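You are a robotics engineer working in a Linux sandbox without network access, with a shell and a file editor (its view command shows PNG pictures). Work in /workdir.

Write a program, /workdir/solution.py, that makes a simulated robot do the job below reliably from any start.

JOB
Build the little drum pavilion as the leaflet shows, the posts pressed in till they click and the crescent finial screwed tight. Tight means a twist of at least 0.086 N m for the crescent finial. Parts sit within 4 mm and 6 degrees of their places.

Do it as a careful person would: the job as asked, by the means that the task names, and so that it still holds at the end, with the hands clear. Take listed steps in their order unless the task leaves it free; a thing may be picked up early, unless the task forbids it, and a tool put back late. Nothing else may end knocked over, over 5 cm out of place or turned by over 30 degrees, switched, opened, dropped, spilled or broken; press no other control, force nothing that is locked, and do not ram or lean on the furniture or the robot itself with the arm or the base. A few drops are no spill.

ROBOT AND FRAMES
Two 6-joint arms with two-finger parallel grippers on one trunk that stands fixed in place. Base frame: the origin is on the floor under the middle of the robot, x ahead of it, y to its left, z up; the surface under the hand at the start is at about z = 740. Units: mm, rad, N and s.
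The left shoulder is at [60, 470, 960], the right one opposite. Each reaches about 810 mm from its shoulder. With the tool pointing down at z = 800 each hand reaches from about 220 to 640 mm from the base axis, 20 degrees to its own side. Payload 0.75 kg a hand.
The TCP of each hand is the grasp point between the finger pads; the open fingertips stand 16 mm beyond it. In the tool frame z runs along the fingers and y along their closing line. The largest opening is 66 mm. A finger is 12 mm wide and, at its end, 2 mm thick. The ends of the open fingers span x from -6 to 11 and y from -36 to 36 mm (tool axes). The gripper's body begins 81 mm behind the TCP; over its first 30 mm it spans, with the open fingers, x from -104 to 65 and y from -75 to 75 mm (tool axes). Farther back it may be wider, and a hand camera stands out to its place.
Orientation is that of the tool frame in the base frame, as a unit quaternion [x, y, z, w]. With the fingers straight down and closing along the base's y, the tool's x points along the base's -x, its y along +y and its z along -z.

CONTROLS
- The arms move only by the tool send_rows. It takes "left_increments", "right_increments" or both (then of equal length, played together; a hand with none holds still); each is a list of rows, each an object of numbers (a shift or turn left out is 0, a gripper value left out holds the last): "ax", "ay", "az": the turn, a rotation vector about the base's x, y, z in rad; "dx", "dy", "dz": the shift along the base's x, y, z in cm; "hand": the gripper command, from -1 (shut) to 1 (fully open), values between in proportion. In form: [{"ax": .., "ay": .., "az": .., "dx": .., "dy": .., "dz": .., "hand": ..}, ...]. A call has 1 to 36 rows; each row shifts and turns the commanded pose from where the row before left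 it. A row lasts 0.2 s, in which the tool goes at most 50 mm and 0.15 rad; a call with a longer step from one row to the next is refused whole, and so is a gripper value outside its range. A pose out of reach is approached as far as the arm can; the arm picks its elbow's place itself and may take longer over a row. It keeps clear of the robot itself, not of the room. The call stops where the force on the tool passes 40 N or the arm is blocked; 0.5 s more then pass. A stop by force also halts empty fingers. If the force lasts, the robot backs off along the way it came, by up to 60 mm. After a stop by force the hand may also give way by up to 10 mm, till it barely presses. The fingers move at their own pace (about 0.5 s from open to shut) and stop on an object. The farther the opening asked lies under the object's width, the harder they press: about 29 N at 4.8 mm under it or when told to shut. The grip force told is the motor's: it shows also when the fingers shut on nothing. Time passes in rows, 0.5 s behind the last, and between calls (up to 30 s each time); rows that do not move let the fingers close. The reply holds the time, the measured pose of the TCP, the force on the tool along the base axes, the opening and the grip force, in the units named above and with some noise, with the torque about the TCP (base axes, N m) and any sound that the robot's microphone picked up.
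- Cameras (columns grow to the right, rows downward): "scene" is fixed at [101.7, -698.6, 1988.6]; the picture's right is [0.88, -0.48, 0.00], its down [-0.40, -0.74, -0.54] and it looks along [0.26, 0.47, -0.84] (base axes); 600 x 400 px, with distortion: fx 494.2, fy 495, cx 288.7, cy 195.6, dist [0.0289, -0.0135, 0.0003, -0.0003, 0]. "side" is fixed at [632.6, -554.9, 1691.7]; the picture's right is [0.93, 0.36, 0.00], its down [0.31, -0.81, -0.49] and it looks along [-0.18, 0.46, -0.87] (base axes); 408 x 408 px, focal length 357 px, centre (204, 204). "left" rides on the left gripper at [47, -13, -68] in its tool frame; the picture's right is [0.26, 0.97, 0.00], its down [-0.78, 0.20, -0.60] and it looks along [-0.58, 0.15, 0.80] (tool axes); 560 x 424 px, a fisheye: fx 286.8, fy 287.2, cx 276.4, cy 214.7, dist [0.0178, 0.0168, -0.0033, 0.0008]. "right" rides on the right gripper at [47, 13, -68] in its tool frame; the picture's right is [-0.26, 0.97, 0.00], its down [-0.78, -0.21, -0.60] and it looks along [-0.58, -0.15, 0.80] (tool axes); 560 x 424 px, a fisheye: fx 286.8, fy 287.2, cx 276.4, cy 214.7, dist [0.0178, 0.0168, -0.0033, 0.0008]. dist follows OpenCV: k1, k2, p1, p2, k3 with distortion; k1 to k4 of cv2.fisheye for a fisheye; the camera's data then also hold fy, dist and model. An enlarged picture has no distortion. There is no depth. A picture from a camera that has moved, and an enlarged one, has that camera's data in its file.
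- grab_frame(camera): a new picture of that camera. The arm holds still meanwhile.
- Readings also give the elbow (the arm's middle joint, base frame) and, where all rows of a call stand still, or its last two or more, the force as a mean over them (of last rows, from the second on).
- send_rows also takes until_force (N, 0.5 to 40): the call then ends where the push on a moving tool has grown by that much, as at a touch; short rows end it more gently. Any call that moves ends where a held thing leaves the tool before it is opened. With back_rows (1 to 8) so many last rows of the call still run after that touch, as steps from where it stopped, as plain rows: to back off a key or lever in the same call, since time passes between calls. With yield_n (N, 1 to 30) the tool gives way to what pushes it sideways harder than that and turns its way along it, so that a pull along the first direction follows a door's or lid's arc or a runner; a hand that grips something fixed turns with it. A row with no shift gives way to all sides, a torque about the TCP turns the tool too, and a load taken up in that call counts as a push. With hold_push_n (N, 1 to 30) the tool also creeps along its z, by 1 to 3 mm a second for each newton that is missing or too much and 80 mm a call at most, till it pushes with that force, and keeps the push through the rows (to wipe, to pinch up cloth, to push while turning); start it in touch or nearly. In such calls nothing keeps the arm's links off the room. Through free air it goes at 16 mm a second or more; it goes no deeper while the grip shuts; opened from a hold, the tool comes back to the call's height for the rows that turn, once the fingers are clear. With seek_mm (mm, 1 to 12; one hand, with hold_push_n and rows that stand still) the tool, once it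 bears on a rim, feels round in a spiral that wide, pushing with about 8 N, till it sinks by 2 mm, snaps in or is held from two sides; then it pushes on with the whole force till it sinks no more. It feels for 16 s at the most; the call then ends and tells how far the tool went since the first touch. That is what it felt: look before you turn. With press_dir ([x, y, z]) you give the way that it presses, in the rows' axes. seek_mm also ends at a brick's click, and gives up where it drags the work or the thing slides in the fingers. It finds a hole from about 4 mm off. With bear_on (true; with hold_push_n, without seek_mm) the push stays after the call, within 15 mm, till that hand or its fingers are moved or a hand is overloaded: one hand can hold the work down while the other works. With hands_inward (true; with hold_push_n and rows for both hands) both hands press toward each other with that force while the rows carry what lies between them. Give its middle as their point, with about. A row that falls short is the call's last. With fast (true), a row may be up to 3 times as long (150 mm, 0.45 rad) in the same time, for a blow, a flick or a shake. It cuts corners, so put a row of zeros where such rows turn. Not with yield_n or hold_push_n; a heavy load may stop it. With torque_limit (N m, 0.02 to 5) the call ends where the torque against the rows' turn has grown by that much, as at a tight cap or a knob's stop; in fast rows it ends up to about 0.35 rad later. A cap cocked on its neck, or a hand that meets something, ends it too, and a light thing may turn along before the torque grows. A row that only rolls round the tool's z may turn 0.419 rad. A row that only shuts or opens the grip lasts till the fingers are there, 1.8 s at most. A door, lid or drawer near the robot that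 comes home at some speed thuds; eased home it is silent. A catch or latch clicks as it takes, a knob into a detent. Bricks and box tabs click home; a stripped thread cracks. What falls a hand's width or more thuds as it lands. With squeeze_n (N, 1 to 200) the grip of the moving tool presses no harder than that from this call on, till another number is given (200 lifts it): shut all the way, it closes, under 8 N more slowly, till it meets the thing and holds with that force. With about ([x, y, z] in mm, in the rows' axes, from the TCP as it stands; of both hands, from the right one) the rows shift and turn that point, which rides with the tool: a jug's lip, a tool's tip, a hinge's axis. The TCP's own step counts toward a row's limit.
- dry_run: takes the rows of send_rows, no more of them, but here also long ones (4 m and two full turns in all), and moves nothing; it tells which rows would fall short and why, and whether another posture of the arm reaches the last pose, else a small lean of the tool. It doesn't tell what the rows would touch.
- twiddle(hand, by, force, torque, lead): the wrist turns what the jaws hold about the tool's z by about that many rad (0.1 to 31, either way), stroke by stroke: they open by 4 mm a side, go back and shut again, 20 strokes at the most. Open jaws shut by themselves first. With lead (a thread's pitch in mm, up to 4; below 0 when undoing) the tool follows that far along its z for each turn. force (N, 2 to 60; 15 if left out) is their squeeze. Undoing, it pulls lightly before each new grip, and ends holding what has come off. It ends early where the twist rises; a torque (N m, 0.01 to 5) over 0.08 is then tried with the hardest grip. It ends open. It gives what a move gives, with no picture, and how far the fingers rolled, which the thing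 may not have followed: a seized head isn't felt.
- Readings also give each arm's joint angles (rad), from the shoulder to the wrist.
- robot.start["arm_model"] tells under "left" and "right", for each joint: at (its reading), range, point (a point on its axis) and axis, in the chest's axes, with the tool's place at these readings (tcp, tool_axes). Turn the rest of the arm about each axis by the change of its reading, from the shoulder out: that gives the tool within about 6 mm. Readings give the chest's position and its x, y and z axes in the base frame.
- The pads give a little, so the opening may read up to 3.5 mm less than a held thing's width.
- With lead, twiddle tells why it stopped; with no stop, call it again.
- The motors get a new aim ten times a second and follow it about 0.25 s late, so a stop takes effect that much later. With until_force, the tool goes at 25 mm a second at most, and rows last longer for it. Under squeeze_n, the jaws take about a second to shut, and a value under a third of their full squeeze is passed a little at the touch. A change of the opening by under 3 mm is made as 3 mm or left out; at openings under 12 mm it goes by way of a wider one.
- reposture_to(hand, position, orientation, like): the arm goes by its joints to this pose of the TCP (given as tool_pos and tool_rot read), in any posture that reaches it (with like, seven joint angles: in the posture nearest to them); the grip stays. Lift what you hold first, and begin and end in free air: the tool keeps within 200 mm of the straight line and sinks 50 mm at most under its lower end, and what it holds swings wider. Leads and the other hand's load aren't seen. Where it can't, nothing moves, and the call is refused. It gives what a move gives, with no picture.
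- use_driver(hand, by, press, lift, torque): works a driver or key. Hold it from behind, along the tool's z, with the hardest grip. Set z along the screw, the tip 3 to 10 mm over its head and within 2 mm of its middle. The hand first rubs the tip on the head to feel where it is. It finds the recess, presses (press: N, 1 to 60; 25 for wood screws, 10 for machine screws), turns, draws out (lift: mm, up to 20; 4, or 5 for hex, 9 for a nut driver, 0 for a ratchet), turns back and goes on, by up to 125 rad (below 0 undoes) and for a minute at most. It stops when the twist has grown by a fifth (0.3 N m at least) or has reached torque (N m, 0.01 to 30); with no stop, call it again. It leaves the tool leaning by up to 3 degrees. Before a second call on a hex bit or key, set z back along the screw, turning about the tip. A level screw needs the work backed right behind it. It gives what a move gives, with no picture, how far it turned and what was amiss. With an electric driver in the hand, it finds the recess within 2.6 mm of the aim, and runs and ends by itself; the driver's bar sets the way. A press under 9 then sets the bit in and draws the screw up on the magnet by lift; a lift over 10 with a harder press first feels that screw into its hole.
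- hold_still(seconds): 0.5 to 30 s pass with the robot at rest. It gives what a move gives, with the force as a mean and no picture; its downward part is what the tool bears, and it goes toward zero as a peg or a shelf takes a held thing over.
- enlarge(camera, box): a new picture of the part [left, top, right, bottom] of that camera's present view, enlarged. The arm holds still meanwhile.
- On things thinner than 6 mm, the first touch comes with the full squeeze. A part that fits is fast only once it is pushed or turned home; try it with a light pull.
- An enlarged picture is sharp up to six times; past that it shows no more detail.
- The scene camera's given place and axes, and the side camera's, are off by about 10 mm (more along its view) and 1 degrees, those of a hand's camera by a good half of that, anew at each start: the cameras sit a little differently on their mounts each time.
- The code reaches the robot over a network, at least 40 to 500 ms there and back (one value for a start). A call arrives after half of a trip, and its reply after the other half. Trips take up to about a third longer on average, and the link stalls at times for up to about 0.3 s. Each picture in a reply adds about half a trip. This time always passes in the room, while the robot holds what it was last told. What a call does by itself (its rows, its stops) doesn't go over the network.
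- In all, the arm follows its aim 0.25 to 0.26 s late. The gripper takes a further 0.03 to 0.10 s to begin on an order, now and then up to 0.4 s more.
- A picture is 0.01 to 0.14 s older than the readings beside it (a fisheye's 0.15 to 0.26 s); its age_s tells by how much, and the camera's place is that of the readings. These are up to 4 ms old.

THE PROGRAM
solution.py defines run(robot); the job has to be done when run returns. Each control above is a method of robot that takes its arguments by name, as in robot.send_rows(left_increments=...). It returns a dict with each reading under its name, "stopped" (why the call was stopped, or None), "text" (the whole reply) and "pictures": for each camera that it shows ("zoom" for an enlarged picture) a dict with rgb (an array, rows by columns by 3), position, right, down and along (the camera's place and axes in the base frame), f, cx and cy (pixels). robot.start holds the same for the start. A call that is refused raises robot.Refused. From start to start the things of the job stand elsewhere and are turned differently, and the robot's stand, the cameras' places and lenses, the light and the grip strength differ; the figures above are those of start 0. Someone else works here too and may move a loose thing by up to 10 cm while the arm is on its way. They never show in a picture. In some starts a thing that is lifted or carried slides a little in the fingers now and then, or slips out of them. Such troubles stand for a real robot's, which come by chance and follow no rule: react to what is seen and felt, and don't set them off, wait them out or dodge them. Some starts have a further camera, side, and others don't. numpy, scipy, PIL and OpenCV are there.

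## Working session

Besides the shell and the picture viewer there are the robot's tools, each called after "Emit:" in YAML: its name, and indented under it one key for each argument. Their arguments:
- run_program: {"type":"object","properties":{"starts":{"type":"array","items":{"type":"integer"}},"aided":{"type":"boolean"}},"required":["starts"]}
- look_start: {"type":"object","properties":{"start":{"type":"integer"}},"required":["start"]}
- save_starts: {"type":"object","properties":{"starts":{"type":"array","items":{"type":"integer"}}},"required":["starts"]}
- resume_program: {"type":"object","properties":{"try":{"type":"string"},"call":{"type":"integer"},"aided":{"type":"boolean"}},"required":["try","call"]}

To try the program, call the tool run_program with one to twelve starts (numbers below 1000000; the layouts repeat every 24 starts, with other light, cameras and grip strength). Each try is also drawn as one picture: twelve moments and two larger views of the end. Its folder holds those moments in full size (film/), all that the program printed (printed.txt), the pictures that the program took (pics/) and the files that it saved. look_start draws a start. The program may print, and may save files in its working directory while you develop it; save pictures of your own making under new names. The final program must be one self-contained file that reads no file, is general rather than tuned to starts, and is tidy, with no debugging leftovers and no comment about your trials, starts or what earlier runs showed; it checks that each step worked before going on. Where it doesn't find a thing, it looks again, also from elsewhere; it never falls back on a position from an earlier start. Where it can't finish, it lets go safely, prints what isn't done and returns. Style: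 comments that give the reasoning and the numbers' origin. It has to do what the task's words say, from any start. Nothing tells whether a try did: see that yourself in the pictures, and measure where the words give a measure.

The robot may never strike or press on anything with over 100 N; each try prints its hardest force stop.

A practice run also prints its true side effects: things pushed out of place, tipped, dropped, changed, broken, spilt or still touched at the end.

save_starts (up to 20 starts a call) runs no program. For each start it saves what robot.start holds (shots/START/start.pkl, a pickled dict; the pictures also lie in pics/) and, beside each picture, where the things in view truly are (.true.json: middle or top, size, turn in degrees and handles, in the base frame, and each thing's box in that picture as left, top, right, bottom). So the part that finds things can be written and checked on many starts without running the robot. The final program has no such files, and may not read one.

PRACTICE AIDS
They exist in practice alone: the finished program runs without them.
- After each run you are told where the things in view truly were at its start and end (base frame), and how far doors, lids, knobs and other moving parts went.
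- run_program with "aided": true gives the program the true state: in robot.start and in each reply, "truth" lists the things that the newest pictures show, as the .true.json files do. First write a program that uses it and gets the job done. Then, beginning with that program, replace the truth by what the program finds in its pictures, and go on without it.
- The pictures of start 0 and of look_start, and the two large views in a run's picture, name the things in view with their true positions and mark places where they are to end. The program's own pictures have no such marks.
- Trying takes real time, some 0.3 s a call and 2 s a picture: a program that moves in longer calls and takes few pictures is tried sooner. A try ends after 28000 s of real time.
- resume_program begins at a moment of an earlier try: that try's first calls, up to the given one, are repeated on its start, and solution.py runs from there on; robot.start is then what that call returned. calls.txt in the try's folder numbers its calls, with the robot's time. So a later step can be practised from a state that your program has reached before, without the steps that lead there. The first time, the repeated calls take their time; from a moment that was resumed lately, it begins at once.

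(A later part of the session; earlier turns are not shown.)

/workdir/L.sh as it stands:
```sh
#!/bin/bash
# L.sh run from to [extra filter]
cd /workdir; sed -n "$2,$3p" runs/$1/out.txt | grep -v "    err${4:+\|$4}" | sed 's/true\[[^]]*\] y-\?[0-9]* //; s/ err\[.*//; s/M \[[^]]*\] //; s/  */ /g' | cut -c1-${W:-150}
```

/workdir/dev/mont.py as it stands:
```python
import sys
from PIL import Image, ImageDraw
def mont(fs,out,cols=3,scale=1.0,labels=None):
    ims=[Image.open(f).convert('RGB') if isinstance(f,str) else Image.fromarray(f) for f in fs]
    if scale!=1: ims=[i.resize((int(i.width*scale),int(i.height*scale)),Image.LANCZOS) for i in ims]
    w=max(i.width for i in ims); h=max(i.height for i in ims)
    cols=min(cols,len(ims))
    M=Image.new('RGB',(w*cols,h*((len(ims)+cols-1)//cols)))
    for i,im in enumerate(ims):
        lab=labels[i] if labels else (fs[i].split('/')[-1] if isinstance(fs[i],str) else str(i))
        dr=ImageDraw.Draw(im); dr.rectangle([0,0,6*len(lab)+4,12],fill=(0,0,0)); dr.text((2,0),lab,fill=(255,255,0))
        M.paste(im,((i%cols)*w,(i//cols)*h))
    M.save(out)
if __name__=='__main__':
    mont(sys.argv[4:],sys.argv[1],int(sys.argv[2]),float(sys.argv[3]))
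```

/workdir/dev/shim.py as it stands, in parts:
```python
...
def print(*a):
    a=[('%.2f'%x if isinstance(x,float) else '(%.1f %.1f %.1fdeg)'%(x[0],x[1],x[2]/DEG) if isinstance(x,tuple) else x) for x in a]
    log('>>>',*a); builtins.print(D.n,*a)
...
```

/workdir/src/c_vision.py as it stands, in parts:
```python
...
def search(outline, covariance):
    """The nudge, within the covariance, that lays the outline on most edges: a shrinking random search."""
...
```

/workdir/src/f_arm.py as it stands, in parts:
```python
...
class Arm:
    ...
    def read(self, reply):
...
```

View /workdir/runs/040_start76/film.png

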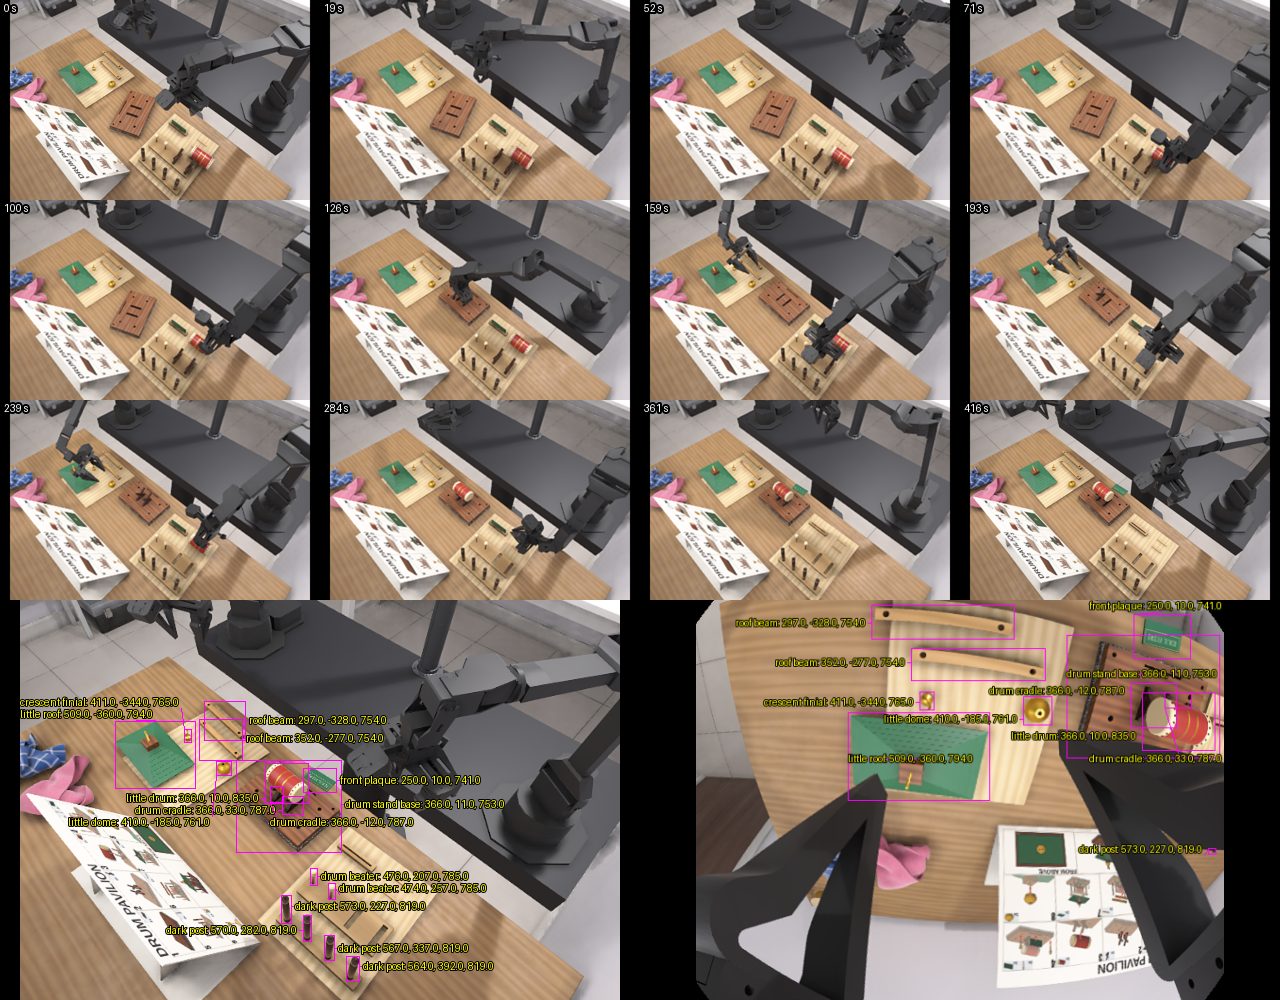

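```bash
cd /workdir; sed -n 150,228p runs/040_start76/calls.txt | tr '\n' ';'; echo; ls runs/040_start76/pics | grep png | tail -45 | tr '\n' ' '; cat dev/shim.py; cat C.sh v.sh
```

```text
150 246.8 s send_rows;151 248.4 s send_rows;152 250.5 s send_rows;153 254.2 s send_rows;154 259.6 s send_rows;155 259.7 s enlarge;156 260.4 s enlarge;157 262.5 s send_rows;158 262.7 s enlarge;159 263.5 s enlarge;160 266.0 s send_rows;161 267.4 s send_rows;162 267.6 s enlarge;163 268.5 s enlarge;164 270.1 s send_rows;165 272.5 s send_rows;166 272.7 s enlarge;167 273.4 s enlarge;168 276.6 s reposture_to;169 281.4 s send_rows;170 281.6 s enlarge;171 283.6 s send_rows;172 283.8 s enlarge;173 285.4 s send_rows;174 285.6 s enlarge;175 287.2 s send_rows;176 287.4 s enlarge;177 288.9 s send_rows;178 289.0 s enlarge;179 290.3 s send_rows;180 291.3 s send_rows;181 293.6 s send_rows;182 297.9 s send_rows;183 303.2 s send_rows;184 304.1 s reposture_to;185 305.1 s send_rows;186 308.2 s send_rows;187 313.6 s send_rows;188 317.6 s send_rows;189 321.0 s send_rows;190 321.1 s enlarge;191 324.8 s enlarge;192 325.4 s enlarge;193 326.1 s enlarge;194 329.9 s send_rows;195 330.1 s enlarge;196 335.1 s enlarge;197 335.7 s enlarge;198 336.4 s enlarge;199 339.8 s send_rows;200 340.0 s enlarge;201 345.9 s enlarge;202 346.4 s enlarge;203 346.9 s enlarge;204 349.9 s send_rows;205 350.0 s enlarge;206 356.3 s enlarge;207 357.0 s enlarge;208 357.6 s enlarge;209 360.7 s send_rows;210 360.9 s enlarge;211 364.5 s enlarge;212 369.8 s send_rows;213 372.4 s send_rows;214 375.9 s send_rows;215 376.1 s enlarge;216 379.2 s enlarge;217 384.0 s send_rows;218 385.7 s send_rows;219 389.3 s send_rows;220 389.4 s enlarge;221 393.9 s enlarge;222 399.2 s send_rows;223 400.9 s send_rows;224 404.5 s send_rows;225 404.6 s enlarge;226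 409.0 s enlarge;227 414.4 s send_rows;228 416.1 s send_rows;
160_zoom.png 164_zoom.png 165_zoom.png 168_zoom.png 171_zoom.png 173_zoom.png 175_zoom.png 177_zoom.png 184_zoom.png 185_zoom.png 187_zoom.png 188_zoom.png 191_zoom.png 193_zoom.png 196_zoom.png 197_zoom.png 200_zoom.png 203_zoom.png 205_zoom.png 207_zoom.png 209_zoom.png 223_zoom.png 224_zoom.png 225_zoom.png 226_zoom.png 228_zoom.png 229_zoom.png 230_zoom.png 231_zoom.png 234_zoom.png 235_zoom.png 236_zoom.png 237_zoom.png 239_zoom.png 240_zoom.png 241_zoom.png 242_zoom.png 245_zoom.png 246_zoom.png 250_zoom.png 251_zoom.png 256_zoom.png 257_zoom.png 262_zoom.png 263_zoom.png 

# ======================= development shim =======================
import sys, time, pickle, traceback, os, builtins
cv2.setNumThreads(1)
np.set_printoptions(suppress=True, linewidth=220, precision=1, floatmode='fixed')
class D: n=0; clock=0; truth=None; bench=None; out=None; rec=[]; last=None; pic=None; t0=0; draw=True
def log(*a): builtins.print(*[('%.2f'%x if isinstance(x,float) else np.array(x) if isinstance(x,tuple) else x) for x in a],file=D.out)
def print(*a):
    a=[('%.2f'%x if isinstance(x,float) else '(%.1f %.1f %.1fdeg)'%(x[0],x[1],x[2]/DEG) if isinstance(x,tuple) else x) for x in a]
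    log('>>>',*a); builtins.print(D.n,*a)
def sixd(T): x=six(T); x[:3]/=DEG; return x
def flush():
    if D.pic is not None and D.draw: cv2.imwrite('v%04d.jpg'%D.pic[0],D.pic[1][...,::-1],[1,88])
    D.pic=None
class Spy:
    def __init__(s,robot): s.r=robot; s.start=robot.start; s.Refused=robot.Refused; D.rec.append(('start',{},dict(robot.start))); D.truth=robot.start.get('truth'); D.lens=robot.start.get('pictures')
    def __getattr__(s,name):
        def call(**k):
            try: r=getattr(s.r,name)(**k)
            except s.Refused as e: log('REFUSED',name,e); D.rec.append((name,k,str(e))); raise
            D.n+=1; D.clock=r.get('clock',D.clock)
            D.rec.append((name,k,dict(r,pictures={c:{a:b for a,b in p.items() if a!='rgb'} for c,p in (r.get('pictures') or {}).items()})))
            if r.get('pictures'):
                flush(); D.truth=r.get('truth'); D.pic=(D.n,np.array(list(r['pictures'].values())[0]['rgb']).copy())
            else:
                h=k.get('hand') or ('left' if 'left_increments' in k else 'right')
                f=sys._getframe(1); names=[]
                while f and len(names)<5: names.append(f.f_code.co_name); f=f.f_back
                log('#%d t%.0f'%(D.n,D.clock),h[0],'/'.join([n for n in names if n not in('send','follow')][:2]),len(k.get(h+'_increments',())),'p',np.array(r[h+'_tool_pos']),'F',np.array(r[h+'_force']),'M',r[h+'_moment'],'o',str(r[h+'_opening']),str(r[h+'_gripper_force']),r.get('stopped') or '',
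                    [l for l in r['text'].split('\n') if not l.startswith(('left_','right_','chest','clock','left joints allow','right joints allow'))] or '')
            return r
        return call
_learn=Belief.learn; _match=Bench.match; _fit=Fit.__init__; _lag=Arm.learn_lag
def fit(s,*a,**k): _fit(s,*a,**k); D.fits.append(s)
D.fits=[]; Fit.__init__=fit
def true_of(thing):
    c=[t for t in D.truth or () if t['name'].split()[-1]==thing.kind.name]
    if not c: return ''
    m=apply(thing.pose,thing.kind.shape.middle); t=min(c,key=lambda t:norm(m-t['centre']))
    return 'true%s y%d T%d err%s'%(np.array(t['centre']).astype(int),t['yaw'],t['tilt'],m-t['centre'])
def match(s,arm,picture,thing,*a,**k):
    D.fits=[]; before=inv(arm.eye().pose)@thing.pose; ok=_match(s,arm,picture,thing,*a,**k)
    for f,c in zip(D.fits,((0,255,255) if ok else (255,0,0),(0,255,0) if ok else (255,0,255))):
        if D.pic and len(f.outline.points):
            for u in f.outline.pixels: cv2.circle(D.pic[1],tuple(int(v) for v in np.rint(u*16)),12,c,-1,cv2.LINE_AA,4)
    log('  v%d'%D.n,arm.hand[0],thing.kind.name,'ok' if ok else 'NO',' '.join('%.2f/%d/%.1f'%(f.support,f.count,getattr(f,'surprise',0)) for f in D.fits),'d',sixd(inv(before)@inv(arm.eye().pose)@thing.pose),true_of(thing))
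    return ok
Bench.match=match
def lag(s,*a):
    log('    err',(s.q-s.aim)*1e3,'tip',(forward(s.hand,s.q)-forward(s.hand,s.aim))[:3,3],'lag',(s.q-s.command)*1e3,''.join('-+'[int(k>0)] for k in s.sense),'q',np.array2string(s.q,precision=2)); _lag(s,*a)
Arm.learn_lag=lag
_miss=Handler.miss
def miss(thing,pose):
    m=_miss(thing,pose); log('      miss %.1f %.1f'%m[:2],sixd(inv(pose)@thing.pose)); return m
Handler.miss=staticmethod(miss)
_run=globals().get('run')
def run(robot):
    D.out=open('out.txt','w',buffering=1); D.t0=time.time()
    try: (globals().get('trial') or _run)(Spy(robot))
    except Exception: log(traceback.format_exc()); print(' | '.join(l.strip()[-70:] for l in traceback.format_exc().split('\n') if not l.startswith('    '))[-300:])
    finally:
        flush(); pickle.dump(D.rec,open('rec.pkl','wb')); log('real',D.t0,time.time()-D.t0,'cpu',time.process_time())
G={id(v):k for k,v in list(globals().items()) if isinstance(v,(Kind,Shape)) or isinstance(v,type) and v.__module__==Kind.__module__}
class PK(pickle.Pickler):
    def persistent_id(s,o): return 'robot' if isinstance(o,Spy) else G.get(id(o))
class UP_(pickle.Unpickler):
    def persistent_load(s,n): return D.robot if n=='robot' else globals()[n]
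_attempt=Builder.attempt
def attempt(b,name,step):
    for a in b.arms: a.lens.log=a.lens.light=None
    PK(open('ck_%d.pkl'%D.n,'wb')).dump(b); log('STEP',name,D.n,'t%.0f'%D.clock); return _attempt(b,name,step)
Builder.attempt=attempt
def restore(robot,path):
    D.robot=robot; D.n=int(path[:-4].split('_')[-1]); return UP_(open(path,'rb')).load()
_seek=Finder.seek
def seek(s,arm,picture,thing,*a):
    D.fits=[]; t0=time.process_time(); _seek(s,arm,picture,thing,*a)
    if D.pic and not thing.lost:
        for u in D.fits[-1].outline.pixels: cv2.circle(D.pic[1],tuple(int(v) for v in np.rint(u*16)),12,(0,255,255),-1,cv2.LINE_AA,4)
    log('  seek v%d'%D.n,arm.hand[0],thing.kind.name,'LOST' if thing.lost else 'found','%.0fs'%(time.process_time()-t0),' '.join('%.2f/%.2f'%(f.support,f.weakest)+('' if f.outline.picture is picture else '/%.1f*'%f.surprise) for f in D.fits),'' if thing.lost else sixd(thing.pose),'' if thing.lost else true_of(thing))
Finder.seek=seek
_build=Builder.build
def build(b):
    try: _build(b)
    except Exception: log(traceback.format_exc()); raise
Builder.build=build
#!/bin/bash
# C.sh run fromcall tocall [extra filter]
cd /workdir; f=runs/$1/out.txt
a=$(awk -v n=$2 'match($0,/^(#| +v| +seek v)[0-9]+/){s=substr($0,RSTART,RLENGTH); gsub(/[^0-9]/,"",s); if(s+0>=n){print NR; exit}}' $f)
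b=$(awk -v n=$3 'match($0,/^(#| +v| +seek v)[0-9]+/){s=substr($0,RSTART,RLENGTH); gsub(/[^0-9]/,"",s); if(s+0>n){print NR-1; exit}}' $f)
./L.sh $1 $a ${b:-99999} "$4"
#!/bin/bash
# v.sh run cols scale n...
cd /workdir; r=$(ls -d runs/$1 runs/$1_* 2>/dev/null| head -1); c=$2; s=$3; shift 3
python3 dev/mont.py tmp/a.png $c $s $(for n in "$@"; do printf "$r/v%04d.jpg " $n; done)
```

```bash
cd /workdir && cp solution.py old/solution_040.py && cat > solution.py <<'E'
import cv2, numpy as np
def run(robot):
    print(robot.start.get("text","")[:900])
    ims=[cv2.resize(np.array(robot.grab_frame(camera=c)["pictures"][c]["rgb"]),(700,530)) for c in ("left","right")]
    cv2.imwrite("hold.png",np.hstack(ims)[...,::-1])
E
```

```text
(no output)
```

Emit:
resume_program:
  try: "040_start76"
  call: 182
  aided: true

```text
start 76: the program ran to its end; ended at 298 s after 2 calls; force stops 0; side effects: bedug sign is still touched; picture: runs/041_start76/film.png
truly, at the start (base frame, mm): drum stand base middle [444.0, 25.0, 753.0], turned 24.0 degrees; drum cradle middle [467.0, 382.0, 783.0], turned -87.0 degrees; drum cradle middle [470.0, 322.0, 783.0], turned -87.0 degrees; little drum middle [401.0, 391.0, 775.0], turned 96.0 degrees; front plaque middle [357.0, 231.0, 768.0], turned -87.0 degrees; drum beater middle [474.0, 257.0, 785.0], turned -87.0 degrees; drum beater middle [476.0, 207.0, 785.0], turned -87.0 degrees; roof beam middle [297.0, -328.0, 754.0], turned -94.0 degrees; roof beam middle [352.0, -277.0, 754.0], turned -93.0 degrees; little roof middle [509.0, -360.0, 794.0], turned 86.0 degrees; little dome middle [410.0, -185.0, 761.0], turned -129.0 degrees; dark post middle [564.0, 392.0, 819.0], turned -87.0 degrees; dark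 post middle [567.0, 337.0, 819.0], turned -87.0 degrees; dark post middle [570.0, 282.0, 819.0], turned -87.0 degrees; dark post middle [573.0, 227.0, 819.0], turned -87.0 degrees; crescent finial middle [411.0, -344.0, 765.0], turned -140.0 degrees
truly, at the end (base frame, mm): drum stand base middle [366.0, 11.0, 753.0], turned -90.0 degrees; drum cradle middle [366.0, 33.0, 787.0], turned -90.0 degrees; drum cradle middle [366.0, -12.0, 787.0], turned -90.0 degrees; little drum middle [366.0, 10.0, 835.0], turned 90.0 degrees; front plaque middle [359.0, 231.0, 794.0], turned -87.0 degrees; drum beater middle [474.0, 257.0, 785.0], turned -87.0 degrees; drum beater middle [476.0, 207.0, 785.0], turned -87.0 degrees; roof beam middle [297.0, -328.0, 754.0], turned -94.0 degrees; roof beam middle [352.0, -277.0, 754.0], turned -93.0 degrees; little roof middle [509.0, -360.0, 794.0], turned 86.0 degrees; little dome middle [410.0, -185.0, 761.0], turned -129.0 degrees; dark post middle [564.0, 392.0, 819.0], turned -87.0 degrees; dark post middle [567.0, 337.0, 819.0], turned -87.0 degrees; dark post middle [570.0, 282.0, 819.0], turned -87.0 degrees; dark post middle [573.0, 227.0, 819.0], turned -87.0 degrees; crescent finial middle [411.0, -344.0, 765.0], turned -140.0 degrees
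clock: 297.9
left_tool_pos: [365.5, 270.6, 818.8]
left_tool_rot: [0.56, 0.683, -0.331, 0.331]
left_force: [3.6, -1.0, -3.9]
left_mean force: [2.61, -0.74, -4.24]
left_moment: [0.14, -0.03, 0.08]
left_opening: 2.0
left_gripper_force: 28.0
left_joint angles: [0.12, 0.424, 0.0, 2.33, 1.515, 0.941, -2.571]
left_elbow: [237.2, 449.0, 1208.8]
right_tool_pos: [190.0, -33.4, 926.0]
right_tool_rot: [-0.282, 0.929, 0.058, 0.234]
right_force: [0.3, -5.4, -0.3]
right_mean force: [-0.19, -5.98, -0.56]
right_moment: [0.13, 0.08, 0.05]
right_opening: 65.9
right_gripper_force: 0.1
right_joint angles: [1.443, 0.223, 0.0, 1.819, -0.51, 0.85, 1.143]
right_elbow: [75.9, -346.1, 1238.9]
right joints allow a turn about the tool's z of: [1.92, -4.189]
chest position: [0.1, 0.0, 959.9]
chest axes: [[1.0, 0.0, 0.0], [0.0, 1.0, 0.0], [0.0, 0.0, 1.0]]
```

Emit:
resume_program:
  try: "040_start76"
  call: 183
  aided: true

```text
start 76: the program ran to its end; ended at 304 s after 2 calls; force stops 0; side effects: bedug sign is still touched; picture: runs/042_start76/film.png
truly, at the start (base frame, mm): drum stand base middle [444.0, 25.0, 753.0], turned 24.0 degrees; drum cradle middle [467.0, 382.0, 783.0], turned -87.0 degrees; drum cradle middle [470.0, 322.0, 783.0], turned -87.0 degrees; little drum middle [401.0, 391.0, 775.0], turned 96.0 degrees; front plaque middle [357.0, 231.0, 768.0], turned -87.0 degrees; drum beater middle [474.0, 257.0, 785.0], turned -87.0 degrees; drum beater middle [476.0, 207.0, 785.0], turned -87.0 degrees; roof beam middle [297.0, -328.0, 754.0], turned -94.0 degrees; roof beam middle [352.0, -277.0, 754.0], turned -93.0 degrees; little roof middle [509.0, -360.0, 794.0], turned 86.0 degrees; little dome middle [410.0, -185.0, 761.0],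 turned -129.0 degrees; dark post middle [564.0, 392.0, 819.0], turned -87.0 degrees; dark post middle [567.0, 337.0, 819.0], turned -87.0 degrees; dark post middle [570.0, 282.0, 819.0], turned -87.0 degrees; dark post middle [573.0, 227.0, 819.0], turned -87.0 degrees; crescent finial middle [411.0, -344.0, 765.0], turned -140.0 degrees
truly, at the end (base frame, mm): drum stand base middle [366.0, 11.0, 753.0], turned -90.0 degrees; drum cradle middle [366.0, 33.0, 787.0], turned -90.0 degrees; drum cradle middle [366.0, -12.0, 787.0], turned -90.0 degrees; little drum middle [366.0, 10.0, 835.0], turned 90.0 degrees; front plaque middle [307.0, 11.0, 809.0], turned -90.0 degrees; drum beater middle [474.0, 257.0, 785.0], turned -87.0 degrees; drum beater middle [476.0, 207.0, 785.0], turned -87.0 degrees; roof beam middle [297.0, -328.0, 754.0], turned -94.0 degrees; roof beam middle [352.0, -277.0, 754.0], turned -93.0 degrees; little roof middle [509.0, -360.0, 794.0], turned 86.0 degrees; little dome middle [410.0, -185.0, 761.0], turned -129.0 degrees; dark post middle [564.0, 392.0, 819.0], turned -87.0 degrees; dark post middle [567.0, 337.0, 819.0], turned -87.0 degrees; dark post middle [570.0, 282.0, 819.0], turned -87.0 degrees; dark post middle [573.0, 227.0, 819.0], turned -87.0 degrees; crescent finial middle [411.0, -344.0, 765.0], turned -140.0 degrees
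clock: 303.1
left_tool_pos: [316.3, 49.6, 833.9]
left_tool_rot: [0.577, 0.668, -0.348, 0.316]
left_force: [1.8, -1.6, 2.5]
left_mean force: [0.76, -1.3, 2.04]
left_moment: [0.2, -0.08, 0.05]
left_opening: 2.0
left_gripper_force: 28.0
left_joint angles: [0.791, 0.49, 0.0, 2.07, 1.908, 0.644, -2.347]
left_elbow: [196.2, 332.0, 1195.8]
right_tool_pos: [190.0, -32.6, 926.7]
right_tool_rot: [-0.282, 0.928, 0.059, 0.234]
right_force: [0.4, -3.7, 0.1]
right_mean force: [0.07, -4.19, -0.26]
right_moment: [0.1, 0.07, 0.03]
right_opening: 65.9
right_gripper_force: 0.1
right_joint angles: [1.443, 0.225, 0.0, 1.815, -0.51, 0.852, 1.143]
right_elbow: [75.9, -346.1, 1238.9]
left joints allow a turn about the tool's z of: [0.698, -5.411]
chest position: [0.1, 0.0, 959.9]
chest axes: [[1.0, 0.0, 0.0], [0.0, 1.0, 0.0], [0.0, 0.0, 1.0]]
```

```bash
cd /workdir && cp old/solution_040.py solution.py && md5sum solution.py; ls -d runs/04[12]*
```

```text
defac3dea7b6c550838896616d4d10bf  solution.py
runs/041_start76
runs/042_start76
```

```bash
cd /workdir && python3 - <<'E'
import re,glob,cv2,numpy as np
src=open('tmp/m39.py').read()
D={66:"420,10,-99 425,33,-99 417,-13,-99 421,11,-99 362,20,-99 376,117 345,-77 385,17,-100 456,5,-100 419,13,80 419,13 397,90 468,79 373,-58 444,-69 419,13",
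73:"446,85,-109 454,107,-109 438,63,-109 446,85,-109 390,104,-109 422,197 356,13 412,97,-110 479,73,-110 446,85,-111 446,85 437,168 504,144 387,26 455,2 446,85",
75:"372,27,-110 380,48,-110 364,5,-110 372,26,70 316,46,-110 349,139 282,-44 405,14,-111 338,39,-111 372,27,-112 372,27 364,109 431,85 312,-32 380,-56 372,27",
77:"359,-81,-121 371,-62,-121 348,-101,-121 359,-83,-121 308,-50,-121 359,33 257,-133 389,-101,58 328,-63,-122 358,-82,-123 359,-82 367,2 429,-36 289,-127 351,-164 358,-82",
79:"414,-29,-118 425,-8,-118 403,-48,-118 414,-28,62 362,-1,-118 408,87 314,-86 445,-46,-119 382,-11,-119 414,-28,-120 414,-28 418,54 481,20 347,-78 410,-112 414,-28",
80:"352,9,-89 353,31,-89 353,-15,-89 353,9,-89 293,7,-89 290,106 294,-91 388,9,90 316,8,-90 352,9,-91 352,10 315,83 387,84 317,-67 389,-66 352,9",
81:"381,-30,-118 393,-10,-118 371,-50,-118 381,-30,-118 329,-1,-118 376,85 281,-86 349,-13,61 412,-47,-119 380,-30,-120 381,-30 385,54 448,19 314,-78 377,-113 380,-30",
82:"355,-5,-90 355,18,-90 355,-28,-90 355,-6,-90 295,-6,-90 294,94 294,-103 390,-6,89 319,-5,-91 355,-5,-92 355,-5 319,70 391,70 318,-80 390,-80 355,-5",
84:"350,29,-90 350,52,-89 351,5,-89 350,29,-89 291,28,-89 290,126 291,-69 386,29,-90 314,29,-90 350,29,-91 350,29 313,103 385,104 314,-47 387,-46 350,29",
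85:"352,10,-91 353,32,-91 352,-14,-91 353,11,-91 293,11,-91 294,109 290,-86 388,8,88 316,11,-92 352,11,-93 353,10 318,86 390,84 315,-64 387,-66 352,11",
86:"362,-17,-117 373,3,-117 352,-37,-117 363,-17,63 310,10,-117 353,98 264,-76 394,-33,-118 331,0,-117 362,-16,-119 363,-15 364,67 428,34 296,-67 360,-100 362,-16"}
exec(src[src.index('SE='):])
rows=[]
for s in D:
    f=sorted(glob.glob(f'runs/040_start{s}/pics/*.png'),key=lambda x:int(re.search(r'(\d+)_[a-z]+\.png',x)[1]))
    r=np.hstack([cv2.resize(cv2.imread(x),(130,130),interpolation=cv2.INTER_AREA)[::-1,::-1] for x in f[-8:]]).copy();cv2.putText(r,str(s),(4,20),0,.7,(0,255,255),2);rows.append(r)
cv2.imwrite('tmp/a.png',np.vstack(rows))
E
cmp solution.py runs/040_start86/solution.py && echo "solution.py is the tried file"
```

```text
66 3.2 mm roof 1 deg roof
73 1.8 mm beater 2 deg roof
75 1.3 mm plaque 2 deg roof
77 2.0 mm drum 2 deg roof
79 1.7 mm beater 2 deg roof
80 1.7 mm cradle 2 deg roof
81 2.6 mm beater 2 deg roof
82 1.4 mm beam 2 deg roof
84 1.4 mm cradle 1 deg roof
85 1.4 mm drum 2 deg roof
86 2.2 mm dome 2 deg roof
solution.py is the tried file
```

View /workdir/tmp/a.png

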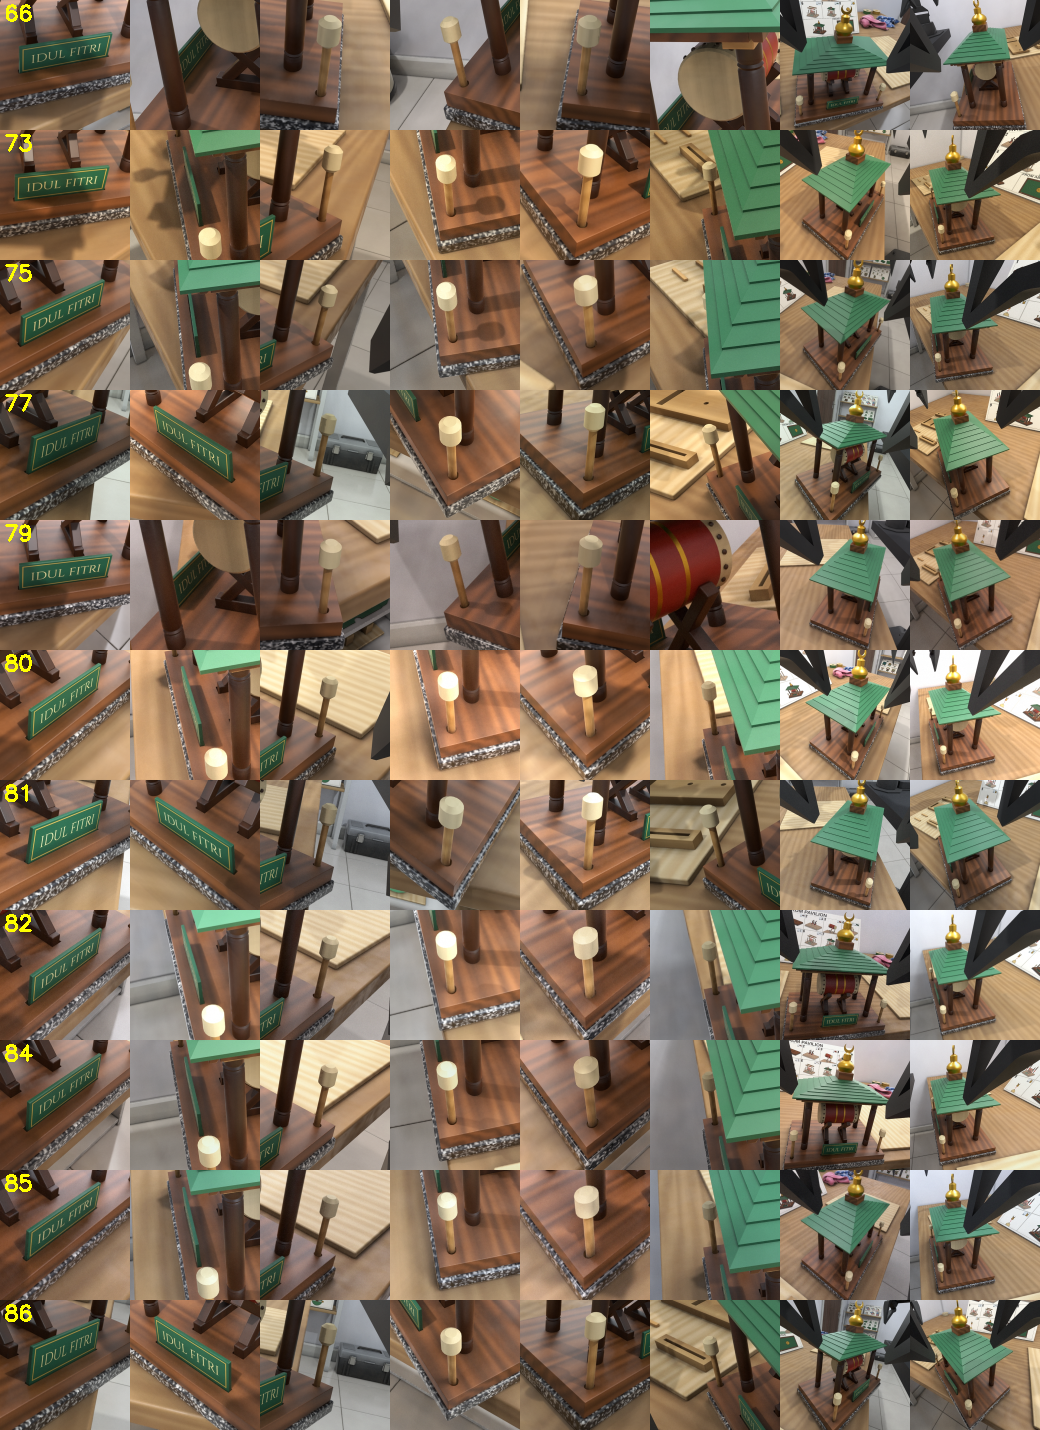

